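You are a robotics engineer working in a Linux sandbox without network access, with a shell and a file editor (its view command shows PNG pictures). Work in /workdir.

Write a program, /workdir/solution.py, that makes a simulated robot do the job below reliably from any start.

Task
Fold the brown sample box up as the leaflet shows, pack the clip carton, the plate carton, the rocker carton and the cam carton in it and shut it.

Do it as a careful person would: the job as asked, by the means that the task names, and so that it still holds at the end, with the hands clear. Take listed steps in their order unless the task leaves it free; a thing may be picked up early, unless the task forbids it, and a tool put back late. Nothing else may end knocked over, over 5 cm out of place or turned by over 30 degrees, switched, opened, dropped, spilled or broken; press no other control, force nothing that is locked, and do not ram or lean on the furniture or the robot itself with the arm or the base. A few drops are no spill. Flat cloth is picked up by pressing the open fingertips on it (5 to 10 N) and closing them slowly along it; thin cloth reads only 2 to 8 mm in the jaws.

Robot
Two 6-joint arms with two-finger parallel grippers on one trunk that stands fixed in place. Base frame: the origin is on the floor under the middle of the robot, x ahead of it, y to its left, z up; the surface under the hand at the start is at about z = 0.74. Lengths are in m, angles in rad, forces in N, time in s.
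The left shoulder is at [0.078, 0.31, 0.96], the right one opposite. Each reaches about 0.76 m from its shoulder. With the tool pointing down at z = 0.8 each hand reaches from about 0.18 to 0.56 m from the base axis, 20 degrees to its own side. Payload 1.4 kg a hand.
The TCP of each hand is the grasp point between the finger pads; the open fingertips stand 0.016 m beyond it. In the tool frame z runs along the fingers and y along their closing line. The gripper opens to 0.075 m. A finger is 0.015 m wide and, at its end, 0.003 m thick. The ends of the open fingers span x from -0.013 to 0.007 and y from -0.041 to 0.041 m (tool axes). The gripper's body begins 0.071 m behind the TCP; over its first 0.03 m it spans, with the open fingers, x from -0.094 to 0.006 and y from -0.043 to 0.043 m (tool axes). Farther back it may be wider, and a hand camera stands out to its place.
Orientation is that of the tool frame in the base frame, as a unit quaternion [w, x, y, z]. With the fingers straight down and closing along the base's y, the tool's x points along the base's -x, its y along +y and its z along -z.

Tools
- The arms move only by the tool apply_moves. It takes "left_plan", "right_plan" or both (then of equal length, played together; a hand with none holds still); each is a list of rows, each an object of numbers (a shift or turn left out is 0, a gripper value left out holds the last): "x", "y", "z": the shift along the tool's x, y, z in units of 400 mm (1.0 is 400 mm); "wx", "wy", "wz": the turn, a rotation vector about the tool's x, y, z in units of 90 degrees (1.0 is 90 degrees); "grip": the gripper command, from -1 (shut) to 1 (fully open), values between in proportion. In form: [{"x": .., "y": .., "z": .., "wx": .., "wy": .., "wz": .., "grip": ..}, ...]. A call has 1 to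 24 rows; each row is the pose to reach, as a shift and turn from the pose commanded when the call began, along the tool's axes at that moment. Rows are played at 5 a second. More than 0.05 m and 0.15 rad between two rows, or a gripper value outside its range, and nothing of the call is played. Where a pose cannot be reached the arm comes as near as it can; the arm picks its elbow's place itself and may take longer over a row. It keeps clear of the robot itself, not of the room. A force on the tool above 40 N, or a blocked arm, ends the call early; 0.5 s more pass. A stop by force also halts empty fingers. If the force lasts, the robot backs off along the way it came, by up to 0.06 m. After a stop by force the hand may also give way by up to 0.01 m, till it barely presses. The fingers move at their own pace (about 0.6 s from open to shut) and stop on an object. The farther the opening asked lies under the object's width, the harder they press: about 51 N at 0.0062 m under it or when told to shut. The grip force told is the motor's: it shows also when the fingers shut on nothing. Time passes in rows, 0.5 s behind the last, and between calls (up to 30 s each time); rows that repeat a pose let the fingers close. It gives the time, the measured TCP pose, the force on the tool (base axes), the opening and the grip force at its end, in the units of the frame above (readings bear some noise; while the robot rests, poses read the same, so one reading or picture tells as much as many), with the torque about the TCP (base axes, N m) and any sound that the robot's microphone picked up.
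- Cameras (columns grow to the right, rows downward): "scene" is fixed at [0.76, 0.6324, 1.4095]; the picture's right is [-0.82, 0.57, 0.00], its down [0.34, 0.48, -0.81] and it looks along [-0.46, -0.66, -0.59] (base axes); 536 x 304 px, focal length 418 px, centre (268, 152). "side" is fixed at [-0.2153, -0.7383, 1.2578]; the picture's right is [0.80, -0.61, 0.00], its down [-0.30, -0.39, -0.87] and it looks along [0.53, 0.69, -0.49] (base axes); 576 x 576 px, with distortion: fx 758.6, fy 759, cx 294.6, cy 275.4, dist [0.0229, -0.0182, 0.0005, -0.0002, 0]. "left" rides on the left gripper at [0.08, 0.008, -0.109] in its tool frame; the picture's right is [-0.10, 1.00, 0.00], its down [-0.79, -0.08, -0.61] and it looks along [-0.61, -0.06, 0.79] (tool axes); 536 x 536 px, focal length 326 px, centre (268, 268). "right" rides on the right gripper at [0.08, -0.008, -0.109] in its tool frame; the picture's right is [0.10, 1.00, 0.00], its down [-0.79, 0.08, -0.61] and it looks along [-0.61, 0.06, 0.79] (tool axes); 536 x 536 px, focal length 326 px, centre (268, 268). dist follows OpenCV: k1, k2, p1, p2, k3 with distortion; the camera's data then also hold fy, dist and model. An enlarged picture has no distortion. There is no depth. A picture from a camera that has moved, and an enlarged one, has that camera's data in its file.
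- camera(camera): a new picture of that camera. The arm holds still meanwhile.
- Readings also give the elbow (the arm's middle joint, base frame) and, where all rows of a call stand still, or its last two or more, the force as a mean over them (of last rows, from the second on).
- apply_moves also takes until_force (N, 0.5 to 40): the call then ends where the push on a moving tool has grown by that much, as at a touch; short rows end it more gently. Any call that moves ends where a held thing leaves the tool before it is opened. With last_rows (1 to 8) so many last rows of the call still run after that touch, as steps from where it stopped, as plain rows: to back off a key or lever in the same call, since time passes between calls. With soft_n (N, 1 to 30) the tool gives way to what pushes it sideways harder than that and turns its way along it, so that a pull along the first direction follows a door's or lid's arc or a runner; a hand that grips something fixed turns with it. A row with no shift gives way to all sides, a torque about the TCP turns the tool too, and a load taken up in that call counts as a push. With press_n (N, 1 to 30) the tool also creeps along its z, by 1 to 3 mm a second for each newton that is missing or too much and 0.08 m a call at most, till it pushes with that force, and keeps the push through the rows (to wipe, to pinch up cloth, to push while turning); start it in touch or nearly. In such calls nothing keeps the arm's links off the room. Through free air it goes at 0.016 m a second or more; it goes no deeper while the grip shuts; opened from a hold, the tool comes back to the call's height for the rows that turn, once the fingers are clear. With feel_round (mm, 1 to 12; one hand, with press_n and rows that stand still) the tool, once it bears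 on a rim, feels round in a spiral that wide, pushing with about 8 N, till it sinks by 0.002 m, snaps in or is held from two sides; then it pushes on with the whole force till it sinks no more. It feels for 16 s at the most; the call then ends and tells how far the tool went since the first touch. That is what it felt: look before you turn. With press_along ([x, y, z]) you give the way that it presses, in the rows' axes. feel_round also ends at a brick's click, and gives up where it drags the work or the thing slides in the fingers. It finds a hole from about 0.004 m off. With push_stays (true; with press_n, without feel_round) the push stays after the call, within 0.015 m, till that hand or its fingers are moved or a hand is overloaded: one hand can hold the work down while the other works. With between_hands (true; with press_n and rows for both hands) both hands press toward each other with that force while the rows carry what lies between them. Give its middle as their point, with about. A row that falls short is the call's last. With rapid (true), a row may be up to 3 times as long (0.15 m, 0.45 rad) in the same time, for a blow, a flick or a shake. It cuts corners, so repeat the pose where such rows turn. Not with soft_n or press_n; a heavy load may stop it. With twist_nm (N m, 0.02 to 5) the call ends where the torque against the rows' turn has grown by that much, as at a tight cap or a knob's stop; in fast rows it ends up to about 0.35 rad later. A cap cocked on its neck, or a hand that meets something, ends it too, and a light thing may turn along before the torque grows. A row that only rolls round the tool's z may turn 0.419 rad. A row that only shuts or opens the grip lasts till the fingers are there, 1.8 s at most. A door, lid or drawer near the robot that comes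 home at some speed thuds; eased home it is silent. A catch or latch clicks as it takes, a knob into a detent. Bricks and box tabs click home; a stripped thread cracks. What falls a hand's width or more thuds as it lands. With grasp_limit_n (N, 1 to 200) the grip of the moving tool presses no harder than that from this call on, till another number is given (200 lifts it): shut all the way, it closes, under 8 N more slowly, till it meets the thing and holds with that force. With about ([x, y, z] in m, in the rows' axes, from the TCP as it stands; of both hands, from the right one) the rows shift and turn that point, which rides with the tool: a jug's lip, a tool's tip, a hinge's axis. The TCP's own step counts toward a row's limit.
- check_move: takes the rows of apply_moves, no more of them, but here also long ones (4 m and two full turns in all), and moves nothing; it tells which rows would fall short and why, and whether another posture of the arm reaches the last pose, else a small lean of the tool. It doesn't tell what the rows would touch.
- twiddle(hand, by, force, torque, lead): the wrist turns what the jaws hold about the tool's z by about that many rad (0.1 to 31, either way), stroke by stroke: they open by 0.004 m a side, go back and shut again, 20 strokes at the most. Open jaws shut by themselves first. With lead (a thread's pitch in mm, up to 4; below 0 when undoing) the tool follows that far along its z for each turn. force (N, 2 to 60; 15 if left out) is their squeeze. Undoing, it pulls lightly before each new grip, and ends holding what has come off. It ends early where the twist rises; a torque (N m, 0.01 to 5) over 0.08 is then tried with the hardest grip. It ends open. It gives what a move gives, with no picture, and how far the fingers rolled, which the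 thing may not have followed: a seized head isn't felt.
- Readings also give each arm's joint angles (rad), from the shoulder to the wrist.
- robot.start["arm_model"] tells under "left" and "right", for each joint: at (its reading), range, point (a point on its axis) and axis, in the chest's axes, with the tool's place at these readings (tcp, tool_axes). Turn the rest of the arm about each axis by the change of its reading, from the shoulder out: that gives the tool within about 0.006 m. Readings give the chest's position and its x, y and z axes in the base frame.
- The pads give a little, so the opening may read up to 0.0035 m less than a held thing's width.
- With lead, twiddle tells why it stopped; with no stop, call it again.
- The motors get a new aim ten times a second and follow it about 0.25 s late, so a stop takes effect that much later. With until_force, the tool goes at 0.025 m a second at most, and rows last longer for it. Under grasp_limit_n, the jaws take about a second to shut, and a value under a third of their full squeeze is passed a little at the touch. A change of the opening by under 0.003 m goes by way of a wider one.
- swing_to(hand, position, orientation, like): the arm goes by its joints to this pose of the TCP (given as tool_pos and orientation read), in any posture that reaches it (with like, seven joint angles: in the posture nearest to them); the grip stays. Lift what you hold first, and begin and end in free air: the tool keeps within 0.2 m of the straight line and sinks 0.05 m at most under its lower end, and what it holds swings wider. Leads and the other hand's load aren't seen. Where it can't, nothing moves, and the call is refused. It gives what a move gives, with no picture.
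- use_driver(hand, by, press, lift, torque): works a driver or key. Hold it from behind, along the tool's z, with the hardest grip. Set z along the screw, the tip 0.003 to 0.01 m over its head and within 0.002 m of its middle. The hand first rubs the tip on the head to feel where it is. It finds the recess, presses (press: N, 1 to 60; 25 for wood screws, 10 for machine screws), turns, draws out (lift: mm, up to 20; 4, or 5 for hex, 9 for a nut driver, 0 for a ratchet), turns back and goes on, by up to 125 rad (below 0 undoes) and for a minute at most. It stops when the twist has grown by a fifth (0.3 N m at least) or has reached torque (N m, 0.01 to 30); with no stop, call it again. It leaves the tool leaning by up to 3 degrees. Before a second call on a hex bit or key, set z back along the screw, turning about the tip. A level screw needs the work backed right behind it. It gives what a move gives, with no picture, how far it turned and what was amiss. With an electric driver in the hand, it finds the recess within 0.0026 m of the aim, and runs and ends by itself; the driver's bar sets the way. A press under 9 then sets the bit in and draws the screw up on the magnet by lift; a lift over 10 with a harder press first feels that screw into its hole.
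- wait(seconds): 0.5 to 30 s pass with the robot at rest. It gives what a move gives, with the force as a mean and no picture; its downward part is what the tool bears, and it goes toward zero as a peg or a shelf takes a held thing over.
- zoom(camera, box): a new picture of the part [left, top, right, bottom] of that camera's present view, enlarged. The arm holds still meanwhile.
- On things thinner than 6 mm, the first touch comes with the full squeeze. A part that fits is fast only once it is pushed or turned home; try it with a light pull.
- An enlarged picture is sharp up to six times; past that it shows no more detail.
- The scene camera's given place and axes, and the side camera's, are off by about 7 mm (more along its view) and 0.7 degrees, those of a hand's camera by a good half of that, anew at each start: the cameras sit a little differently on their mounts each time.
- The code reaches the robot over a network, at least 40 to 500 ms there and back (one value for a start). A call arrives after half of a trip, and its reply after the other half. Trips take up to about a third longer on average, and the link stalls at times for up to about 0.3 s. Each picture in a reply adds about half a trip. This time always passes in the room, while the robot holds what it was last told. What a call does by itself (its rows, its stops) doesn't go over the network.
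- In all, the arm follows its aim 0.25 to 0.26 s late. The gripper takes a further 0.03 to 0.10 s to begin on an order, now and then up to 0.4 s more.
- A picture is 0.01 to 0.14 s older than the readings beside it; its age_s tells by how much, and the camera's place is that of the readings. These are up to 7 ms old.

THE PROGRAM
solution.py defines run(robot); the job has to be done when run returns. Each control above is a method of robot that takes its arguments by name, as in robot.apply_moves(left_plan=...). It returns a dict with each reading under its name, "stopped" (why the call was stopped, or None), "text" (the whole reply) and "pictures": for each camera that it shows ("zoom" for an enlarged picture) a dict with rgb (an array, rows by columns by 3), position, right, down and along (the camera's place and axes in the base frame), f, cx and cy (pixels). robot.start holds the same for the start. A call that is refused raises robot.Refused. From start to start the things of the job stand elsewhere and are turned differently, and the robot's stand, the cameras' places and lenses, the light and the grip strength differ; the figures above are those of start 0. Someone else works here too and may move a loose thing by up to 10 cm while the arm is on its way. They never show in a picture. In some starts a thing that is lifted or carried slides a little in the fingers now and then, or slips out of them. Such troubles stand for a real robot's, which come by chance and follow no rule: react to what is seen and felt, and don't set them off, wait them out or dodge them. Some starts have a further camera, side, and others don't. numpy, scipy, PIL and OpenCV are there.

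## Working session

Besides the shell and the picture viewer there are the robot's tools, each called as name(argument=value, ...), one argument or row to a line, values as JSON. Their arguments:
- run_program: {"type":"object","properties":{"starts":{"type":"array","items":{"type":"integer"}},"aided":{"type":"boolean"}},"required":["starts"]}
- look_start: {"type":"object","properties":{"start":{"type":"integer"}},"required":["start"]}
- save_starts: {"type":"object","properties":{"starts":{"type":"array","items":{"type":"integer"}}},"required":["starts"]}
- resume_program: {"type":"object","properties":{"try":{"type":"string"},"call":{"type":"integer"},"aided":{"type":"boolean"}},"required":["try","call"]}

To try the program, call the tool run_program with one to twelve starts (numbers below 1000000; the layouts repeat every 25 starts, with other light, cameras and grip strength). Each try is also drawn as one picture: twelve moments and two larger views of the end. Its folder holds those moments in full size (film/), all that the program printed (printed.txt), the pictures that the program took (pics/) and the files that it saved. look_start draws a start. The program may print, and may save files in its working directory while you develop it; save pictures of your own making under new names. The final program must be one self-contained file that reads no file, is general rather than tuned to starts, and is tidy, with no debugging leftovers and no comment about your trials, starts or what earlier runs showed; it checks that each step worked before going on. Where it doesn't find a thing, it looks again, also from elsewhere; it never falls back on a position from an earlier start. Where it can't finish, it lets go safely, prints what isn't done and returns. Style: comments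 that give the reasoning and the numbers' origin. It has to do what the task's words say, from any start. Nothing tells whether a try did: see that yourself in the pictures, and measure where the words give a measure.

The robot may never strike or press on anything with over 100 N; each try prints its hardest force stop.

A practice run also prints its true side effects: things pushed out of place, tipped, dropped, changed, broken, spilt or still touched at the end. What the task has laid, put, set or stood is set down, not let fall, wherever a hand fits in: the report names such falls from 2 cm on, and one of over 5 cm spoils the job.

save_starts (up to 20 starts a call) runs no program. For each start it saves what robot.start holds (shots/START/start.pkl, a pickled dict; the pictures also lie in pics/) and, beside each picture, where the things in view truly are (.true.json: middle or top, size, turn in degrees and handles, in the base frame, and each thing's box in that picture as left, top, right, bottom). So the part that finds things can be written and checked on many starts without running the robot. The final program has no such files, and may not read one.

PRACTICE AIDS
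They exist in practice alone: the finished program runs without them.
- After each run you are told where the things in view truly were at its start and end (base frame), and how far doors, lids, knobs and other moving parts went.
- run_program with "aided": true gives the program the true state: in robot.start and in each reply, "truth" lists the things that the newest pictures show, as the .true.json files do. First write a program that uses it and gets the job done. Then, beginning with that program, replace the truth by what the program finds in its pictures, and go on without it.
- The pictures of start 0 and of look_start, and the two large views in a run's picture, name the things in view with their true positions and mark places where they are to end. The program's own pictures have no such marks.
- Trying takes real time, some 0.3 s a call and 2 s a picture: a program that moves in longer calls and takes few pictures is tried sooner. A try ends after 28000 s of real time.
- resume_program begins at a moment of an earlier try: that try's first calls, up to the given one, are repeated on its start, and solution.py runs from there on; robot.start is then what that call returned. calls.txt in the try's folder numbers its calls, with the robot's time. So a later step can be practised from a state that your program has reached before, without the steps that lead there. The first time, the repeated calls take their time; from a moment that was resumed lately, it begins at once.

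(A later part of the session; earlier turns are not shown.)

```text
Setback at the left side: stopped in row 17 (right hand): the force on the tool passed its limit at 40 N (the readings are from after the stop); the commanded pose is now the measured one
Setback at the left side: stopped in row 6 (right hand): the force on the tool passed its limit at 40 N (the readings are from after the stop); the commanded pose is now the measured one
Setback at the box: the box has been moved
Setback at the clip carton: the fingers did not get to their place (down)
Setback at the clip carton: the fingers did not get to their place (down)
Setback at the rocker carton: the rocker carton is not in the jaws
The box is folded, packed and shut.

start 223: the program ran to its end; ended at 744 s after 414 calls; force stops 0; side effects: none; picture: runs/073_start223/film.png
truly, at the start (base frame, m): brown sample box middle [0.364, -0.167, 0.741], turned 155.0 degrees; clip carton middle [0.591, 0.182, 0.75], turned -170.0 degrees; brown sample box inside top [0.363, -0.169, 0.743], turned 155.0 degrees; plate carton middle [0.33, 0.15, 0.75], turned -35.0 degrees; rocker carton middle [0.427, 0.077, 0.75], turned 82.0 degrees; cam carton middle [0.351, 0.243, 0.75], turned -81.0 degrees; brown sample box right side middle [0.274, -0.125, 0.741], turned to 0.0 degrees (shut 90.0, open 0.0); rocker middle [0.455, 0.353, 0.747], turned -84.0 degrees; brown sample box right front ear middle [0.318, -0.033, 0.741], turned to -0.0 degrees (shut 90.0, open 0.0); cap nut middle [0.315, 0.4, 0.748], turned -90.0 degrees; dimmer knob middle [0.38, 0.4, 0.747], turned -90.0 degrees; brown sample box right back ear middle [0.233, -0.214, 0.741], turned to 0.0 degrees (shut 90.0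, open 0.0); brown sample box front wall middle [0.406, -0.078, 0.741], turned to -0.0 degrees (shut 90.0, open 0.0); brown sample box wall top middle [0.417, -0.054, 0.741], turned to -0.0 degrees (shut 90.0, open 0.0); rocker middle [0.455, 0.409, 0.747], turned -94.0 degrees; brown sample box inner wall middle [0.428, -0.031, 0.741], turned to 0.0 degrees (shut 90.0, open 0.0)
truly, at the end (base frame, m): brown sample box middle [0.381, -0.156, 0.741], turned -180.0 degrees; clip carton middle [0.591, 0.182, 0.75], turned -170.0 degrees; brown sample box inside top [0.381, -0.157, 0.743], turned -180.0 degrees; plate carton middle [0.33, 0.15, 0.75], turned -35.0 degrees; rocker carton middle [0.427, 0.077, 0.75], turned 82.0 degrees; cam carton middle [0.351, 0.243, 0.75], turned -81.0 degrees; cap nut middle [0.315, 0.4, 0.748], turned -90.0 degrees; brown sample box right lid wing middle [0.293, -0.352, 0.742], turned to 0.1 degrees (shut 90.0, open 0.0); dimmer knob middle [0.38, 0.4, 0.747], turned -90.0 degrees; brown sample box lid middle [0.382, -0.349, 0.741], turned to 0.0 degrees (shut 90.0, open 0.0); brown sample box right back ear middle [0.325, -0.227, 0.769], turned to 94.6 degrees (shut 90.0, open 0.0); brown sample box lid flap middle [0.382, -0.438, 0.742], turned to 0.0 degrees (shut 90.0, open 0.0); rocker middle [0.455, 0.353, 0.747], turned -84.0 degrees; brown sample box back wall middle [0.382, -0.255, 0.741], turned to -0.0 degrees (shut 90.0, open 0.0); rocker middle [0.455, 0.409, 0.747], turned -94.0 degrees; brown sample box left back ear middle [0.44, -0.227, 0.77], turned to 93.6 degrees (shut 90.0, open 0.0)
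truly, parts that move: brown sample box right side turns from 90 (shut) to 0 (open) degrees: 0 at the start, 0 to 123.8 on the way, 77.1 at the end; brown sample box right front ear turns from 90 (shut) to 0 (open) degrees: -0 at the start, -0.5 to 152 on the way, 79.1 at the end; brown sample box right back ear turns from 90 (shut) to 0 (open) degrees: 0 at the start, -0.5 to 172 on the way, 94.6 at the end; brown sample box front wall turns from 90 (shut) to 0 (open) degrees: -0 at the start, -0.1 to 29.7 on the way, 21.9 at the end; brown sample box wall top turns from 90 (shut) to 0 (open) degrees: -0 at the start, -0.1 to 30.3 on the way, 23.9 at the end; brown sample box inner wall turns from 90 (shut) to 0 (open) degrees: 0 at the start, -0.6 to 10.2 on the way, 2.6 at the end; brown sample box back wall turns from 90 (shut) to 0 (open) degrees: -0 at the start, -0.3 to 0.2 on the way, -0 at the end; brown sample box left side turns from 90 (shut) to 0 (open) degrees: -0 at the start, -0 to 116.6 on the way, 74.5 at the end
Setback at the front wall: the fingers did not get to their place (over)
Setback at the front wall: the fingers did not get to their place (over)
Setback at the front wall: the fingers did not get to their place (over)
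Not done: the clip carton is not packed; the plate carton is not packed; the rocker carton is not packed; the cam carton is not packed; the front wall is not folded home; the right lid wing is not folded home; the left lid wing is not folded home; the lid flap is not folded home; the back wall is not folded home; the lid is not folded home

start 246: the program ran to its end; ended at 1555 s after 825 calls; force stops 0; side effects: none; picture: runs/073_start246/film.png
truly, at the start (base frame, m): brown sample box middle [0.385, -0.226, 0.741], turned -164.0 degrees; clip carton middle [0.357, 0.204, 0.75], turned 143.0 degrees; brown sample box inside top [0.386, -0.228, 0.743], turned -164.0 degrees; plate carton middle [0.367, 0.078, 0.75], turned 55.0 degrees; rocker carton middle [0.68, 0.02, 0.75], turned -153.0 degrees; cam carton middle [0.472, 0.021, 0.75], turned 135.0 degrees; brown sample box right front ear middle [0.262, -0.155, 0.741], turned to -0.0 degrees (shut 90.0, open 0.0); brown sample box front wall middle [0.358, -0.13, 0.741], turned to -0.0 degrees (shut 90.0, open 0.0); brown sample box wall top middle [0.351, -0.106, 0.741], turned to 0.0 degrees (shut 90.0, open 0.0); brown sample box inner wall middle [0.344, -0.081, 0.741], turned to 0.0 degrees (shut 90.0, open 0.0); brown sample box right side middle [0.29, -0.253, 0.741], turned to 0.0 degrees (shut 90.0, open 0.0); cap nut middle [0.365, 0.35, 0.748], turned -90.0 degrees; brown sample box left front ear middle [0.452, -0.101, 0.741], turned to -0.0 degrees (shut 90.0, open 0.0); dimmer knob middle [0.43, 0.35, 0.747], turned -90.0 degrees; brown sample box left side middle [0.48, -0.199, 0.741], turned to 0.0 degrees (shut 90.0, open 0.0); rocker middle [0.505, 0.303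, 0.747], turned -84.0 degrees
truly, at the end (base frame, m): brown sample box middle [0.397, -0.083, 0.741], turned -170.0 degrees; clip carton middle [0.436, -0.11, 0.753], turned -170.0 degrees; brown sample box inside top [0.398, -0.085, 0.743], turned -170.0 degrees; plate carton middle [0.418, -0.051, 0.753], turned -170.0 degrees; rocker carton middle [0.37, -0.123, 0.753], turned -171.0 degrees; cam carton middle [0.36, -0.064, 0.753], turned -171.0 degrees; cap nut middle [0.365, 0.35, 0.748], turned -90.0 degrees; cap nut middle [0.365, 0.41, 0.748], turned -90.0 degrees; dimmer knob middle [0.43, 0.35, 0.747], turned -90.0 degrees; lamp lens middle [0.43, 0.41, 0.746], turned -90.0 degrees; rocker middle [0.505, 0.359, 0.747], turned -94.0 degrees; rocker middle [0.505, 0.415, 0.747], turned -87.0 degrees; rocker middle [0.505, 0.303, 0.747], turned -84.0 degrees; brown sample box right back ear middle [0.359, -0.164, 0.764], turned to 90.6 degrees (shut 90.0, open 0.0); brown sample box back wall middle [0.41, -0.159, 0.764], turned to 87.6 degrees (shut 90.0, open 0.0); module grid middle [0.37, 0.58, 0.744], turned -89.0 degrees
truly, parts that move: brown sample box right front ear turns from 90 (shut) to 0 (open) degrees: -0 at the start, -0.3 to 164.1 on the way, 89.6 at the end; brown sample box front wall turns from 90 (shut) to 0 (open) degrees: -0 at the start, -0.1 to 92.8 on the way, 89.4 at the end; brown sample box wall top turns from 90 (shut) to 0 (open) degrees: 0 at the start, -0.1 to 82 on the way, 80.7 at the end; brown sample box inner wall turns from 90 (shut) to 0 (open) degrees: 0 at the start, -0.1 to 122.5 on the way, 98.3 at the end; brown sample box right side turns from 90 (shut) to 0 (open) degrees: 0 at the start, 0 to 133.2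 on the way, 89.3 at the end; brown sample box left front ear turns from 90 (shut) to 0 (open) degrees: -0 at the start, -0 to 169.1 on the way, 89.6 at the end; brown sample box left side turns from 90 (shut) to 0 (open) degrees: 0 at the start, 0 to 122.6 on the way, 89.3 at the end; brown sample box back wall turns from 90 (shut) to 0 (open) degrees: -0 at the start, -0.4 to 87.6 on the way, 87.6 at the end
The box is folded, packed and shut.
```

```bash
cd /workdir && sed -n '/^class Roll/,/^class LiftLid/p' src/50_steps.py
```

```text
class Roll(Step):
    """Raise the front wall, roll the inner wall over the ears and press it home, while the other hand pins the base.

    The shut fingers get under the inner wall's lifted edge and take it up. Then the jaws open, the
    inner tip pushing the inner wall down while the outer one backs the front wall, and shut on both.
    """

    REACH = 36  # mm from the inner wall's crease to the fingertip; with less, the wall top would bend instead
    sprung = {"front wall": 50, "wall top": 38, "inner wall": 68}

    def __init__(self, folds):
        self.wall, self.bent = folds["front wall"], folds["wall top"] + folds["inner wall"]
        self.pull = 1.5  # N outward; a front wall that is pushed past square wedges the sides and the ears under the inner wall
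        ways = self.ways((1, -1), (5, 15, 28), (-35, -25), (48, 20, -35))
        result = {name: 90 for name in PANELS if "front" in name or "side" in name or name in self.sprung}
        # The fingertips' long side lies across the wall's top, so that they can't miss it.
        styles = itertools.product((-130, -110, -90, -70, -50, 50, 70, 90, 110, 130), range(-45, 46, 15), (-62, 62))
        seats = [pressing(facing(camera_side, lean, 0), (0, 0, TIP), (x, HALF_BASE - 2, WALL + 4), 30, abs(lean) * 2e-4)
                 for camera_side, lean, x in styles]
        shapes = [folds] + [{**FLAT, "front wall": 92, "wall top": top} for top in (30, 60, 90)]
        helps = [Help(pins(((0, -30, CARD), (0, -15, CARD)), 18), None, shapes), Help(Choice(seats), ["held"], [FLAT])]
        super().__init__("front wall", {**folds, **dict.fromkeys(self.sprung, 0)}, result, ways, helps)

    def way(self, sense, lean, under, aside):
        def at(ahead, height, tilt, gap=3, force=(0, 0), grip=None):
            return key(jaw_axes(Y, sense, tilt, lean), (7, -sense * gap / 2, TIP), (-sense * aside, HALF_BASE + ahead, height),
                       gap, grip, (0, *force))

        def beneath(wall, bent, reach):
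            """Where the fingertip is when its back bears the inner wall; wall and wall top measure 52 mm."""
            ahead, height, _ = 52 * heading(wall) + reach * heading(wall + bent) + 3 * heading(wall + bent - 90)
            return ahead, max(height + CARD / 2, 4)

        def rising(wall, bent, reach, gap, push=2.5):
            """The inner wall gives by 18 degrees under the push; the fingertip trails, so it aims well inside the edge."""
            ahead, height = beneath(wall, max(bent, self.bent + min(18, wall - self.wall)), reach)
            return at(ahead, height, under, gap, push * unit((-height, ahead)))

        def rolled(angle, press, short=0):
            """The inner tip on the inner wall, which points so far below the level; the outer tip stays put."""
            ahead, height = -4 - self.REACH * cos(angle) - 4 * sin(angle), 54 - (self.REACH + 4) * sin(angle)
            gap = math.hypot(2 - ahead, height - 20)
            return at(ahead, height, math.atan2(20 - height, max(2 - ahead, 25)) / DEG, gap, (self.pull * cos(angle), -press), gap - short)

        if self.wall < 30 or self.bent < 80:
            start = beneath(self.wall - 12, self.bent, 32)
            down = at(max(beneath(self.wall, self.bent, WALL)[0] + 14, start[0]), start[1], under)
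            # The jaws open wide early, so that the outer tip comes at the front wall from outside and not from above.
            raising = [at(*start, under)] + [rising(wall, 0, np.interp(wall, (30, 82), (24, 28)), np.interp(wall, (25, 65), (3, FULL_GAP)))
                                             for wall in np.linspace(self.wall, 82, 10)]
            over = [rising(87, 58, 30, FULL_GAP, 3), rising(87, 76, 33, 62, 3)]
        else:
            # After a roll that did not lock, the inner wall is too limp to lift by; the outer tip stands the wall up.
            down, raising = at(-20, 64, -35, FULL_GAP), [at(-45, 70, -35, FULL_GAP, (-2.5, 0)), at(-59, 77, -35, FULL_GAP, (-5, 0))]
            over = [at(-42, 70, -40, 57, (-5, 0))]
        return Way({
            "above": [raised(down, 65)],
            "down": [down],
            "raise": raising,
            "over": over + [at(-34, 58, under, 50, (0, -4))],
            "tuck": [at(-35, 54, -30, 50, (self.pull, -4)), *[at(-38, 42, -30, 50, (self.pull, -5))] * 2],
            "close": [rolled(30, 6), rolled(40, 7)],
            "push": [rolled(50, 8, 3), rolled(60, 8, 4), rolled(60, 8, 4)],
            "shut": [rolled(75, 8, 6), rolled(90, 8, 10), rolled(90, 8, 12), rolled(90, 8, 12)],
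            "held": [at(-8.5, 22, 3, 10, (0, -4), 0)] * 2,
            "eased": [at(-13.5, 22, 3, 15)] * 2,
            "open": [at(-40, 22, 0, FULL_GAP)],
            "leave": [at(-40, 50, 0, FULL_GAP), at(-20, 100, 0, FULL_GAP)],
        }, abs(lean - 15) * 2e-4 + (under + 35) * 3e-4)

    def run(self, hands):
        hands.go("down")
        hands.go("raise", 10)
        hands.go("over", 8)
        hands.expect_at("over", 16)
        for _ in range(3):
            hands.go("tuck", 5)
            hands.expect_at("tuck", 23)
            hands.go("close", 4, grasp_limit_n=10)
            if hands.miss("close")[2] < 13:
                break
            self.pull += 1
            hands.revise()
        for _ in range(3):
            hands.go("push", 4, grasp_limit_n=25)
            hands.go("shut", 4, grasp_limit_n=200)
            if hands.miss("shut")[2] < 12:
                break
        hands.expect_gap(6)
        hands.go("held", 4, grasp_limit_n=25)
        # The tabs only click into their slots under a hard push from above, and while the jaws squeeze lightly.
        for phase, squeeze in (("held", 9), ("held", 5), ("held", 16), ("eased", 9), ("held", 7), ("eased", 9)):
            if not hands.clicked:
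                hands.let_up()
                hands.go(phase, 4, grasp_limit_n=squeeze)
                hands.press(1)
        hands.dismiss("open", "leave")
        hands.go("open", 6)
        hands.go("leave")


def lid_point(back, lid, along, inward=0.0):
    """Where a point lies (y, z in mm) that is so far along the lid from its crease and so far off its inner face."""
    total = back + lid
    return np.array([-HALF_BASE - WALL * cos(back) - along * cos(total) + inward * sin(total),
                     CARD / 2 + WALL * sin(back) + along * sin(total) + inward * cos(total)])


class LiftLid(Step):
```

```bash
cd /workdir && for r in 211 223; do echo == $r; awk '/Pinch inner wall/{f=1} f' runs/073_start$r/log.txt | cut -c1-190 | head -90; done
```

```text
== 211
#318 Pinch inner wall r28 cam -180 lean 8>164 x5 | 
    near: err 1,1,5 gap 75/75 sq 0 F 3,3,0 
    press: err -1,0,-3 gap 75/75 sq 0 F -2,-5,20 
    grip: err 0,-1,-5 gap 71/70 sq 14 F 0,1,21 
    lift: err -2,-4,-5 gap 62/66 sq 5 F 0,1,20 
    open: err 1,2,-2 gap 74/75 sq 0 F 2,2,10 
    leave: err 0,-3,3 gap 75/75 sq 0 F -3,-3,-1 
    look 2: [0.0, 0.0] [0.5 0.5 0.1] [(11, (1.1))]
  => 357,-74,-6 {wall top: 11} TRUE {inner wall: 6, wall top: 5}
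#333 Pinch inner wall r28 cam 180 lean 0>-180 x0 | 
    near: err 1,2,4 gap 75/75 sq 0 F -1,-2,0 
    press: err 0,2,-3 gap 75/75 sq 0 F 0,0,21 
    grip: err 1,-1,-4 gap 67/70 sq 11 F 1,5,20 
    lift: err 1,0,-4 gap 56/64 sq 4 F -1,3,20 
    open: err 2,8,-1 gap 74/75 sq 0 F 1,3,7 
    leave: err 0,0,3 gap 74/75 sq 0 F -3,-4,-1 
    look 2: [0.0, 0.0] [0.5 0.5 0.1] [(13, (1.1))]
  => 355,-85,-6 {} TRUE {inner wall: 8, wall top: 6}
#348 Shift box r31 cam -90 lean 11>-0 x84 | to 360,-120,-20
    down: err -2,2,3 gap 32/32 sq 0 F -4,-3,1 
    grip: err -1,0,0 gap 2/3 sq 28 F -1,0,0 
    leave: err -2,-1,-4 gap 32/32 sq 0 F 0,0,-1 
    look 2: [0.0, 0.0] [0.6 0.6 0 ] []
  => 359,-120,-20 {wall top: 15} TRUE {inner wall: 8, wall top: 6}
#363 Roll front wall l11 cam -163 lean 44>133 x-49 | cam -140 lean 32>-90 x3 cam 109 lean 15>-0 x66 
    down: err 1,0,2 gap 5/3 sq 0 F -1,0,2 
    raise: err 3,-3,5 gap 75/75 sq 0 F -1,2,-1 
    over: err 3,1,6 gap 50/50 sq 1 F -3,1,6 
    tuck: err 3,3,5 gap 50/50 sq 1 F -1,1,7 {Rfront ear: 95, Rside: 80, front wall: 91, inner wall: 70, wall top: 28, Lback ear: 94, Lside: 80, Rback ear: 93, Lfront ear: 95} 
    close: err 3,-1,7 gap 37/37 sq 7 F -5,2,12 {Rfront ear: 91, Rside: 82, inner wall: 94, wall top: 23, Lside: 82, Lfront ear: 91} 
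    push: err 2,-3,10 gap 30/27 sq 19 F -3,2,11 
    shut: err 2,-5,13 gap 18/12 sq 50 F -5,4,12 {Rside: 87, inner wall: 124, wall top: 47, Lside: 87} 
    push: err -9,4,-16 gap 23/27 sq 1 F 2,0,1 
    shut: err -9,-1,-6 gap 12/12 sq 54 F -4,8,7 {wall top: 56, back wall: 2} 
    held: err -8,-1,-18 gap 9/10 sq 21 F 4,-2,-3 
    held: err -10,0,-15 gap 9/10 sq 11 F 0,-1,-1 
    held: err -11,2,-14 gap 9/10 sq 7 F 2,0,1 
    held: err -14,2,-15 gap 9/10 sq 15 F 0,0,0 
    eased: err -5,2,-6 gap 15/15 sq 2 F -1,0,0 
    held: err -5,1,-7 gap 9/10 sq 31 F 1,1,1 
    eased: err -2,2,-4 gap 16/15 sq 1 F -2,1,1 
    open: err -1,-1,-3 gap 75/75 sq 0 F 0,-1,-1 
    leave: err -1,0,-6 gap 75/75 sq 0 F 0,-1,-1 
    look 2: [0.0, 0.0] [0.6 0.7 0.1] [(51, (0.7)), (48, (3.4)), (62, (3.4))]
  => 361,-125,-20 {front wall: 51, wall top: 48, inner wall: 62, Lfront ear: 102, Rfront ear: 117} TRUE {Rfront ear: 88, inner wall: 69, wall top: 40, Lfront ear: 85}
#427 Roll front wall l11 cam -163 lean 44>133 x-49 | cam -179 lean 18>-60 x-3 cam 109 lean 15>-0 x66 
    down: err 2,1,3 gap 75/75 sq 0 F -1,0,2 
    raise: err -3,-3,2 gap 75/75 sq 0 F -1,4,0 
    over: err -15,12,-19 gap 51/50 sq 0 F -1,1,0 
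  SETBACK over the fingers did not get to their place (over)
    look 2: [0.0, 0.0] [0.5 0.6 0.1] [(48, (0.8)), (38, (2.6)), (60, (2.5))]
  => 361,-125,-20 {front wall: 48, wall top: 38, Lfront ear: 85, Rfront ear: 87} 
#447 Roll front wall l13 cam -163 lean 44>133 x-49 | cam -140 lean 32>-90 x3 cam 109 lean 15>-0 x66 
    down: err 1,0,3 gap 74/75 sq 0 F 0,1,2 
    raise: err -3,-3,2 gap 75/75 sq 1 F -1,4,-1 
    over: err -4,1,-1 gap 51/50 sq 0 F -2,1,3 
    tuck: err 2,5,-2 gap 51/50 sq 1 F 0,-1,4 {Rfront ear: 88, front wall: 75, inner wall: 82, wall top: 37, back wall: 0, Lfront ear: 88} 
    close: err 1,3,1 gap 39/37 sq 2 F -1,0,5 {Rside: 89, front wall: 80, inner wall: 96, wall top: 35, Lside: 89} 
  NOTE stopped in row 4 (Lhand): the held thing Lthe tool; the commanded pose is now the measured one
    push: err -14,11,-16 gap 23/27 sq 0 F 1,-1,4 
    shut: err -14,5,1 gap 10/12 sq 54 F -5,8,12 {Rfront ear: 90, front wall: 91, inner wall: 120, wall top: 60, back wall: 5, Lfront ear: 90} box -4,7,0
    held: err -12,7,-11 gap 9/10 sq 25 F 1,-1,2 
    held: err -13,7,-12 gap 9/10 sq 12 F 1,-1,0 
    held: err -13,7,-13 gap 9/10 sq 6 F -1,1,0 
    held: err -14,8,-12 gap 9/10 sq 14 F 1,0,0 
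    eased: err -4,6,-4 gap 14/15 sq 2 F 0,1,-1 
    held: err -3,2,-2 gap 9/10 sq 25 F 0,0,3 
    eased: err -3,3,-1 gap 15/15 sq 2 F 1,0,0 
    open: err -2,3,0 gap 75/75 sq 0 F 1,-1,-1 
    leave: err -2,3,-3 gap 75/75 sq 0 F 0,-1,-1 
    look 2: [0.0, 0.0] [0.6 0.6 0.1] [(51, (0.7)), (49, (3.4)), (61, (3.4))]
  => 364,-126,-21 {front wall: 51, wall top: 49, Lfront ear: 108, Rfront ear: 118} TRUE {Rfront ear: 88, inner wall: 69, wall top: 41, Lfront ear: 86}
GAVE UP too many (Roll, front wall)
end 948s real 1319s calls 509
== 223
#305 Pinch inner wall r45 cam 180 lean 2>90 x0 | 
    near: err 1,2,4 gap 75/75 sq 0 F 3,2,0 
    press: err 2,1,-6 gap 75/75 sq 0 F -3,-3,19 
    grip: err 2,1,-6 gap 70/70 sq 17 F -2,2,18 
    lift: err 4,-3,-10 gap 46/66 sq 0 F 3,2,16 
    open: err 4,5,-3 gap 74/75 sq 0 F 1,3,8 
    leave: err 1,-3,1 gap 75/75 sq 0 F -4,-4,-1 
    look 2: [0.0, 0.0] [0.6 0.4 0.1] [(3, (1.5))]
  => 364,-158,-2 {wall top: 3, Lback ear: 93} TRUE {wall top: 7}
#320 Pinch inner wall r43 cam 180 lean 2>90 x0 | 
    near: err 2,1,3 gap 75/75 sq 0 F -1,-2,1 
    press: err 0,2,-6 gap 75/75 sq 0 F 0,0,18 
    grip: err 1,1,-6 gap 72/70 sq 14 F 0,4,19 
    lift: err 4,3,-9 gap 50/66 sq 3 F -2,5,16 
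    open: err 4,8,-3 gap 74/75 sq 0 F -1,3,6 
    leave: err 0,-1,1 gap 75/75 sq 0 F 1,0,-1 
    look 2: [0.0, 0.0] [0.6 0.7 0.1] [(14, (1.3))]
  => 364,-173,-2 {wall top: 14} 
#334 Shift box r38 cam 90 lean 14>-0 x86 | to 380,-150,0
    down: err 0,0,1 gap 33/32 sq 0 F 1,-1,0 
    grip: err -2,0,-1 gap 2/3 sq 24 F 0,0,1 
    leave: err -2,-1,-6 gap 32/32 sq 0 F -1,0,-1 
    look 2: [0.0, 0.0] [0.4 0.7 0.1] []
  => 381,-153,0 {} 
#347 Roll front wall l7 cam -167 lean 37>142 x-21 | cam 173 lean 43>-120 x1 cam 109 lean 15>-0 x66 
    down: err 2,0,3 gap 5/3 sq 0 F 0,0,2 
    raise: err -1,-13,13 gap 72/75 sq 0 F -2,2,0 
    over: err -13,22,-23 gap 50/50 sq 0 F -1,2,0 
  SETBACK over the fingers did not get to their place (over)
    look 2: [0.0, 0.0] [0.5 0.5 0.1] [(11, (1.0)), (14, (5.3)), (3, (5.6))]
  => 381,-156,0 {front wall: 11, inner wall: 3, Lback ear: 96} TRUE {wall top: 22}
#368 Roll front wall l8 cam -163 lean 44>133 x-21 | cam 173 lean 43>-120 x1 cam 109 lean 15>-0 x66 
    down: err 1,-1,1 gap 4/3 sq 0 F -1,0,2 
    raise: err 0,-5,8 gap 75/75 sq 0 F -1,3,2 
    over: err -13,23,-29 gap 50/50 sq 0 F -1,2,1 
  SETBACK over the fingers did not get to their place (over)
    look 2: [0.0, 0.0] [0.5 0.5 0.1] [(23, (1.0)), (18, (5.2)), (3, (5.4))]
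  => 382,-156,0 {front wall: 23, wall top: 18} TRUE {wall top: 24}
#390 Roll front wall l8 cam -163 lean 44>133 x-21 | cam 173 lean 43>-120 x1 cam 109 lean 15>-0 x66 
    down: err 0,-1,3 gap 4/3 sq 0 F -1,0,3 
    raise: err -1,-4,7 gap 74/75 sq 0 F -3,3,0 
    over: err -11,22,-28 gap 50/50 sq 0 F 2,-1,-2 
  SETBACK over the fingers did not get to their place (over)
    look 2: [0.0, 0.0] [0.5 0.5 0.1] [(22, (0.9)), (20, (5.2)), (3, (5.4))]
  => 382,-156,0 {} 
GAVE UP too many (Roll, front wall)
end 744s real 1117s calls 414
```

```bash
cd /workdir && cat t57.py | head -30; python3 t57.py '073_*' | cut -c1-260; cat mont.py; cat lg.py
```

```text
import sys,glob,re
for g in sys.argv[1:]:
  for f in sorted(glob.glob(f'runs/{g}/log.txt')):
    t=open(f).read()
    for blk in re.split(r'\n(?=#\d)',t):
        if re.match(r'#\d+ Roll',blk):
            o=[]
            for ph,e,F in re.findall(r'    (raise|over|tuck|close|push|shut): err -?\d+,(\S+) .*? F (\S+)',blk): o.append(f'{ph[:2]} {e}/{F.split(",")[2]}')
            w=re.search(r'tuck:.*front wall: (\d+)',blk)
            print(f[5:8],f.split('start')[1][:3],' '.join(o[:6]),'w',w and w[1],'held',blk.count('held:'),'SB' if 'SETBACK' in blk else '', 'click' if 'click' in blk else '')
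073 203 ra -4,2/0 ov 2,0/4 tu 3,7/10 cl 0,13/16 tu 7,0/7 cl 6,-6/2 w 92 held 2  click
073 208 ra -2,4/0 ov 2,4/6 tu 3,8/7 cl -2,12/12 pu 2,-6/5 sh -2,-2/8 w 92 held 2  click
073 211 ra -3,5/-1 ov 1,6/6 tu 3,5/7 cl -1,7/12 pu -3,10/11 sh -5,13/12 w 91 held 5  
073 211 ra -3,2/0 ov 12,-19/0 w None held 0 SB 
073 211 ra -3,2/-1 ov 1,-1/3 tu 5,-2/4 cl 3,1/5 pu 11,-16/4 sh 5,1/12 w 75 held 5  
073 213 ra -5,8/1 ov -1,5/4 tu 0,9/7 cl -1,14/12 tu 8,-4/5 cl 11,-10/6 w 92 held 4  click
073 217 ra -4,4/2 ov 4,7/6 tu 3,5/5 cl 1,-2/6 pu 1,-1/8 sh -1,3/11 w 91 held 5  
073 217 ra -3,2/0 ov 12,-21/1 w None held 0 SB 
073 217 ra -2,-1/-1 ov 2,-4/2 tu 8,-7/4 cl 17,-25/2 pu 8,-19/4 sh 1,-10/7 w 83 held 3  click
073 218 ra -4,1/1 ov 3,0/2 tu 6,12/9 cl 3,21/19 tu 7,7/10 cl 3,15/17 w 94 held 4  click
073 219 ra -3,4/-1 ov -1,5/4 tu 0,6/7 cl 2,0/5 pu -1,0/5 sh -3,3/10 w 92 held 3  click
073 220 ra -4,3/1 ov 2,2/3 tu 4,11/8 cl 1,16/15 tu 8,2/6 cl 7,-11/3 w 93 held 2  click
073 222 ra -2,3/2 ov 3,3/6 tu 5,4/9 cl 3,0/6 pu 2,2/8 sh 1,5/13 w 91 held 3  click
073 223 ra -13,13/0 ov 22,-23/0 w None held 0 SB 
073 223 ra -5,8/2 ov 23,-29/1 w None held 0 SB 
073 223 ra -4,7/0 ov 22,-28/-2 w None held 0 SB 
073 246 ra -4,5/0 ov -1,5/4 tu 2,11/10 cl -2,19/16 tu 5,4/5 cl -1,9/8 w 93 held 4  click
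import sys,glob,cv2,numpy as np,os
d=sorted(glob.glob('runs/'+(sys.argv[1] if len(sys.argv)>1 and sys.argv[1]!='-' else '')+'*'),key=lambda s:int(s[5:].split('_')[0]))[-1]
pat=sys.argv[2] if len(sys.argv)>2 else ''
fs=[f for f in sorted(glob.glob(d+'/pics/*'+pat.replace('sq','zoom')+'.png')) if '/000_' not in f]
if pat=='sq': fs=[f for f in fs if (lambda s:abs(s[0]-s[1])<20)(cv2.imread(f).shape)]
fs=(eval('fs['+sys.argv[3]+']') if ':' in sys.argv[3] else [fs[int(i)] for i in sys.argv[3].split(',')]) if len(sys.argv)>3 else fs[-8:]
w=int(sys.argv[4]) if len(sys.argv)>4 else 330; n=min(len(fs),1340//w)
ims=[]
for f in fs:
    im=cv2.imread(f); im=cv2.resize(im,(w,im.shape[0]*w//im.shape[1]),interpolation=cv2.INTER_AREA); cv2.putText(im,os.path.basename(f)[:-4],(3,14),0,.5,(0,255,255),1); ims.append(im)
h=max(i.shape[0] for i in ims); ims=[np.pad(i,((0,h-i.shape[0]),(0,0),(0,0))) for i in ims]; ims+=[ims[0]*0]*(-len(ims)%n)
cv2.imwrite('v/m.png',np.vstack([np.hstack(ims[i:i+n]) for i in range(0,len(ims),n)])); print(d,len(fs))
"""lg.py run [pattern]: one line a step; phases for steps that match the pattern"""
import sys,glob,re
for d in sorted(glob.glob(f'runs/{sys.argv[1]}')):
    print('=====',d); pat=sys.argv[2] if len(sys.argv)>2 else None
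    for b in re.split(r'\n(?=#|GAVE|end|DONE|Trace|WORK)',open(d+'/log.txt').read()):
        L=b.strip().split('\n')
        if pat:
            if re.search(pat,L[0]): print('\n'.join(l for l in L if len(sys.argv)<4 or not l.startswith('    ') or re.search(sys.argv[3],l)))
        elif L[0].startswith('Trace'): print(b[-700:])
        elif L[0].startswith('box'): print(L[0][:20])
        else: print(re.sub(r' cam .*?(?= to |$)','',L[0]),*[l.strip()[:70 if 'SETB' in l else 200] for l in L[1:] if not l.startswith('    ') and 'NOTE stopped' not in l])
```

```bash
cd /workdir && python3 mont.py 073_start211 zoom && ls runs/073_start211/film
```

```text
runs/073_start211 7
00_0s.png
01_40s.png
02_66s.png
03_131s.png
04_164s.png
05_230s.png
06_291s.png
07_403s.png
08_502s.png
09_687s.png
10_807s.png
11_948s.png
```

```bash
cd /workdir && python3 mont.py 073_start211 zoom 0:7 440; python3 lg.py '073_start21[3789]' Roll | cut -c1-200; python3 lg.py '073_start2[24][26]' Roll | cut -c1-200
```

```text
runs/073_start211 7
===== runs/073_start213
#425 Roll front wall l2 cam -163 lean 44>133 x-49 | cam -136 lean 18>-60 x3 cam 90 lean 15>-0 x66 
    down: err 2,1,3 gap 5/3 sq 0 F 0,1,1 
    raise: err 0,-5,8 gap 73/75 sq 0 F -2,4,1 
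    over: err 1,-1,5 gap 50/50 sq 1 F 0,0,4 
    tuck: err 1,0,9 gap 50/50 sq 2 F 0,0,7 {Rfront ear: 104, front wall: 92, Rside: 81, wall top: 44, inner wall: 38, Lfront ear: 108, Rback ear: 94, Lside: 80, Lback ear: 94} 
    close: err 1,-1,14 gap 39/37 sq 8 F -1,2,12 {Rfront ear: 101, wall top: 34, inner wall: 65, Lfront ear: 106, Lside: 83} 
    tuck: err 2,8,-4 gap 50/50 sq 2 F 1,-1,5 {Rfront ear: 89, front wall: 84, Rside: 84, wall top: 43, inner wall: 74, Lfront ear: 92, Lside: 85} 
    close: err -2,11,-10 gap 38/37 sq 1 F -1,4,6 {front wall: 88, Rside: 86, inner wall: 103, Lfront ear: 89} 
    push: err -3,3,-9 gap 24/27 sq 2 F 0,1,4 
    shut: err -3,0,-3 gap 13/12 sq 52 F -2,2,6 {front wall: 91, Rside: 88, wall top: 57, inner wall: 122, Lside: 88, back wall: 2} 
    held: err -2,0,-15 gap 9/10 sq 22 F 4,-4,-2 
    held: err -2,1,-15 gap 9/10 sq 12 F 1,-2,1 
    held: err -3,1,-14 gap 10/10 sq 7 F 0,0,1 
    held: err -4,2,-14 gap 9/10 sq 15 F 1,0,1 
    eased: err -1,4,-5 gap 14/15 sq 0 F 1,-1,-1 
  NOTE heard: click, click
    open: err -2,0,-4 gap 75/75 sq 0 F 0,-2,0 
    leave: err -1,-1,-3 gap 75/75 sq 0 F -1,2,0 
    look 2: [0.0, 0.0] [0.5 0.6 0.1] [(89, (0.6)), (90, (0.0)), (90, (0.0))]
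  => 405,-179,0 {front wall: 89, wall top: 90, inner wall: 90, Lside: 91, Rside: 89}
===== runs/073_start217
#468 Roll front wall l7 cam -163 lean 44>133 x-21 | cam -137 lean 32>-60 x6 cam 129 lean 15>-0 x66 
    down: err 3,-1,5 gap 5/3 sq 0 F 0,0,2 
    raise: err 1,-4,4 gap 73/75 sq 0 F -5,3,2 
    over: err 0,4,7 gap 50/50 sq 2 F -2,2,6 
    tuck: err 0,3,5 gap 50/50 sq 2 F -1,0,5 {Lside: 82, Lback ear: 94, front wall: 91, Lfront ear: 100, Rside: 81, wall top: 43, Rback ear: 93, Rfront ear: 97, inner wall: 49} 
    close: err -3,1,-2 gap 37/37 sq 2 F -2,0,6 {Lside: 84, front wall: 88, Lfront ear: 90, Rside: 84, wall top: 38, Rfront ear: 90, inner wall: 90} 
    push: err -3,1,-1 gap 25/27 sq 15 F 0,1,8 
    shut: err -3,-1,3 gap 12/12 sq 52 F -3,3,11 {Lside: 88, front wall: 91, Rside: 88, wall top: 56, inner wall: 123} 
    held: err -2,2,-4 gap 9/10 sq 22 F -3,3,4 
    held: err -2,2,-4 gap 9/10 sq 12 F -5,3,5 
    held: err -2,1,-4 gap 10/10 sq 6 F 0,0,3 
    held: err -2,1,-4 gap 9/10 sq 16 F -2,1,3 
    eased: err -1,1,-1 gap 14/15 sq 3 F 5,-2,-1 
    held: err 0,-3,-2 gap 9/10 sq 26 F -1,1,3 
    eased: err 0,-1,1 gap 15/15 sq 2 F 1,-2,0 
    open: err -1,-1,-4 gap 75/75 sq 0 F 2,-1,-1 
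    leave: err -2,-2,-7 gap 75/75 sq 0 F -1,1,-3 
    look 2: [0.0, 0.0] [0.6 0.6 0.1] [(54, (0.9)), (44, (4.1)), (63, (3.6))]
  => 331,-190,-31 {front wall: 54, wall top: 44, inner wall: 63} TRUE {inner wall: 70}
#529 Roll front wall l8 cam -163 lean 44>133 x-21 | cam -137 lean 32>-60 x6 cam 107 lean 30>-0 x70 
    down: err 2,1,4 gap 75/75 sq 0 F -1,-1,1 
    raise: err -4,-3,2 gap 75/75 sq 1 F 0,2,0 
    over: err -15,12,-21 gap 52/50 sq 0 F -3,0,1 
  SETBACK over the fingers did not get to their place (over)
    look 2: [0.0, 0.01] [0.8 0.7 0.1] [(46, (0.6)), (44, (3.2)), (56, (3.3))]
  => 330,-193,-31 {front wall: 46, inner wall: 56, Lside: 80} TRUE {wall top: 33, inner wall: 61}
#549 Roll front wall l8 cam -163 lean 44>133 x-21 | cam -137 lean 32>-60 x6 cam 107 lean 30>-0 x70 
    down: err 1,-1,2 gap 75/75 sq 0 F -3,0,2 
    raise: err -2,-2,-1 gap 75/75 sq 0 F -3,5,-1 
    over: err -4,2,-4 gap 50/50 sq 1 F -1,0,2 
    tuck: err -3,8,-7 gap 50/50 sq 1 F 1,-1,4 {Lside: 85, front wall: 83, Rside: 85, wall top: 36, inner wall: 85} 
    close: err -18,17,-25 gap 38/37 sq 0 F -1,0,2 {Lside: 87, front wall: 89, Rside: 87, wall top: 55, inner wall: 104} 
    push: err -20,8,-19 gap 23/27 sq 1 F 2,-2,4 
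    shut: err -20,1,-10 gap 12/12 sq 55 F -7,9,7 {back wall: 2, front wall: 91, wall top: 61, inner wall: 119} 
    held: err -17,3,-20 gap 10/10 sq 21 F 2,-2,0 
    held: err -16,2,-19 gap 10/10 sq 12 F 1,-1,0 
    held: err -15,2,-19 gap 10/10 sq 7 F 2,-1,0 
  NOTE heard: click, click
    open: err -4,0,-5 gap 75/75 sq 0 F -3,2,-1 
    leave: err -2,0,-4 gap 75/75 sq 0 F 0,0,-1 
    look 2: [0.0, 0.01] [0.8 0.6 0.1] [(90, (0.6)), (90, (0.0)), (90, (0.0))]
  => 333,-196,-33 {front wall: 90, wall top: 90, inner wall: 90, Lside: 91, Lfront ear: 90, Rside: 88}
===== runs/073_start218
#419 Roll front wall l12 cam -163 lean 44>133 x-49 | cam -179 lean 18>-60 x-3 cam -129 lean 15>-0 x66 
    down: err 2,2,3 gap 2/3 sq 0 F -1,-1,1 
    raise: err -1,-4,1 gap 73/75 sq 0 F -4,0,1 
    over: err -1,3,0 gap 52/50 sq 1 F 3,2,2 
    tuck: err -1,6,12 gap 50/50 sq 2 F -2,0,9 {front wall: 94, wall top: 57, inner wall: 16, Lfront ear: 116, Lside: 79, Rfront ear: 116, Rside: 79, Lback ear: 93, Rback ear: 91} box 3,1,-1
    close: err -1,3,21 gap 37/37 sq 1 F -6,3,19 {wall top: 60, inner wall: 20, Lside: 82, Rfront ear: 118, Rside: 82} box 3,1,-1
    tuck: err 0,7,7 gap 50/50 sq 2 F -2,0,10 {wall top: 64, inner wall: 18} box 3,1,-1
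    close: err 0,3,15 gap 37/37 sq 2 F -7,0,17 {front wall: 92, wall top: 73, inner wall: 21, Lfront ear: 119, Lside: 88, Rside: 88} box 3,1,-1
    tuck: err 1,12,1 gap 50/50 sq 2 F -2,-1,6 {front wall: 86, wall top: 82, inner wall: 18, Lfront ear: 109, Rfront ear: 109} box 3,1,-1
    close: err 1,5,12 gap 37/37 sq 2 F -4,1,14 {front wall: 88, wall top: 84, Lfront ear: 112, Lside: 92, Rfront ear: 112, Rside: 92} box 3,1,-1
    push: err 0,-1,20 gap 33/27 sq 22 F -8,0,22 
    shut: err -1,1,23 gap 8/12 sq 56 F -8,-3,24 {front wall: 91, wall top: 40, inner wall: 129, Lfront ear: 90, Rfront ear: 90} box 3,0,-1
    push: err -9,6,-11 gap 23/27 sq 0 F 0,0,2 
    shut: err -9,0,-6 gap 12/12 sq 56 F -2,8,9 {wall top: 67, inner wall: 113, Lside: 88, Rside: 88} box 3,1,-1
    held: err -9,0,-13 gap 9/10 sq 22 F 1,1,-3 
    held: err -9,-1,-11 gap 9/10 sq 11 F 0,1,0 
    held: err -12,-3,-11 gap 9/10 sq 6 F 1,0,-1 
    held: err -13,-3,-12 gap 9/10 sq 16 F 1,0,0 
    eased: err -4,0,-4 gap 15/15 sq 0 F -1,0,-1 
  NOTE heard: click, click
    open: err -2,-1,-2 gap 75/75 sq 0 F -2,0,0 
    leave: err -1,-1,-4 gap 75/75 sq 0 F 0,0,-2 
    look 2: [0.0, 0.0] [0.5 0.5 0.1] [(88, (0.5)), (90, (0.0)), (90, (0.0))]
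  => 337,-61,-48 {front wall: 88, wall top: 90, inner wall: 90, Lside: 87, Rside: 88}
===== runs/073_start219
#480 Roll front wall l12 cam -163 lean 44>133 x-49 | cam -179 lean 18>-60 x-3 cam 129 lean 15>-0 x66 
    down: err 0,2,2 gap 4/3 sq 0 F 0,0,2 
    raise: err 2,-3,4 gap 73/75 sq 0 F 0,2,-1 
    over: err 1,-1,5 gap 51/50 sq 2 F 1,1,4 
    tuck: err 1,0,6 gap 51/50 sq 2 F 0,0,7 {Lside: 81, front wall: 92, Lfront ear: 100, wall top: 42, Rside: 81, Lback ear: 94, inner wall: 49, Rfront ear: 100, Rback ear: 94} 
    close: err 1,2,0 gap 38/37 sq 0 F 2,0,5 {Lside: 84, Lfront ear: 93, Rside: 84, inner wall: 87, Rfront ear: 93} 
    push: err 0,-1,0 gap 25/27 sq 10 F 1,0,5 
    shut: err 0,-3,3 gap 12/12 sq 56 F -3,4,10 {Lside: 88, Lfront ear: 90, wall top: 57, Rside: 88, inner wall: 122, Rfront ear: 90} 
    held: err 1,0,-2 gap 9/10 sq 22 F 3,-1,2 
    held: err 1,0,-2 gap 9/10 sq 12 F 2,-1,3 
    held: err 1,-1,-2 gap 9/10 sq 7 F 1,-1,2 
  NOTE heard: click, click
    open: err -2,1,-3 gap 75/75 sq 0 F 2,0,0 
    leave: err -2,-3,-4 gap 75/75 sq 0 F -4,0,-1 
    look 2: [0.0, 0.0] [0.8 0.6 0.1] [(91, (0.5)), (90, (0.0)), (90, (0.0))]
  => 383,-88,-39 {front wall: 91, wall top: 90, inner wall: 90, Lside: 91, Rside: 90}
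===== runs/073_start222
#541 Roll front wall l11 cam -163 lean 44>133 x-49 | cam -179 lean 18>-60 x-3 cam 129 lean 15>-0 x66 
    down: err 1,1,2 gap 4/3 sq 0 F 0,0,1 
    raise: err 3,-2,3 gap 73/75 sq 0 F 2,3,2 
    over: err 2,3,3 gap 49/50 sq 1 F -1,1,6 
    tuck: err 2,5,4 gap 50/50 sq 1 F -2,1,9 {front wall: 91, wall top: 40, inner wall: 56, Lfront ear: 97, Rfront ear: 96, Lside: 82, Rside: 82, Lback ear: 93, Rback ear: 92} 
    close: err 2,3,0 gap 37/37 sq 2 F 2,0,6 {front wall: 89, wall top: 36, inner wall: 92, Lfront ear: 90, Rfront ear: 90} 
    push: err 2,2,2 gap 26/27 sq 18 F 0,2,8 
    shut: err 2,1,5 gap 12/12 sq 50 F -2,3,13 {front wall: 91, wall top: 57, inner wall: 122, Lside: 88, Rside: 88} 
    held: err 2,2,-2 gap 9/10 sq 21 F 3,0,0 
    held: err 2,2,-2 gap 9/10 sq 11 F 2,0,2 
    held: err 1,1,-2 gap 10/10 sq 6 F 0,0,2 
  NOTE heard: click, click
    open: err -3,0,-4 gap 74/75 sq 0 F 0,1,0 
    leave: err -2,-1,-4 gap 74/75 sq 0 F -1,-1,-2 
    look 2: [0.0, 0.0] [0.6 0.5 0.1] [(90, (0.5)), (90, (0.0)), (90, (0.0))]
  => 364,-31,-30 {front wall: 90, wall top: 90, inner wall: 90, Lside: 90, Lfront ear: 90, Rside: 89}
===== runs/073_start246
#399 Roll front wall l11 cam -163 lean 44>133 x-49 | cam -179 lean 18>-60 x-3 cam 129 lean 15>-0 x66 
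    down: err 0,0,4 gap 2/3 sq 0 F 1,0,2 
    raise: err 3,-4,5 gap 73/75 sq 0 F 1,1,0 
    over: err 1,-1,5 gap 50/50 sq 1 F 2,1,4 
    tuck: err 0,2,11 gap 50/50 sq 1 F -3,2,10 {Rfront ear: 106, front wall: 93, wall top: 48, inner wall: 32, Rside: 81, Lfront ear: 107, Lside: 81, Lback ear: 94, Rback ear: 93} 
    close: err 0,-2,19 gap 39/37 sq 1 F -6,5,16 {wall top: 42, inner wall: 51} 
    tuck: err 2,5,4 gap 50/50 sq 2 F 0,-1,5 {Rfront ear: 99, front wall: 90, wall top: 48, Rside: 84, Lfront ear: 102, Lside: 84} 
    close: err 3,-1,9 gap 36/37 sq 2 F -1,-1,8 {Rfront ear: 93, wall top: 36, inner wall: 80, Lfront ear: 99, Lside: 86} 
    push: err 1,-1,4 gap 25/27 sq 17 F -1,0,9 
    shut: err 1,-3,7 gap 11/12 sq 53 F -1,3,10 {Rfront ear: 90, wall top: 57, inner wall: 122, Rside: 88, Lfront ear: 90} 
    held: err 2,-1,1 gap 9/10 sq 26 F -1,1,4 
    held: err 1,-1,0 gap 9/10 sq 12 F 0,-1,4 
    held: err 1,-1,0 gap 9/10 sq 7 F 0,0,3 
  NOTE heard: click, click
    held: err 1,-1,-1 gap 9/10 sq 15 F -1,1,4 
    open: err -2,-1,-3 gap 75/75 sq 0 F 1,-1,-1 
    leave: err -3,0,-3 gap 75/75 sq 0 F 1,0,0 
    look 2: [0.01, 0.0] [1  0.8 0.1] [(91, (0.6)), (90, (0.0)), (90, (0.0))]
  => 364,-149,-30 {front wall: 91, wall top: 90, inner wall: 90, Lside: 90, Rside: 89}
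```

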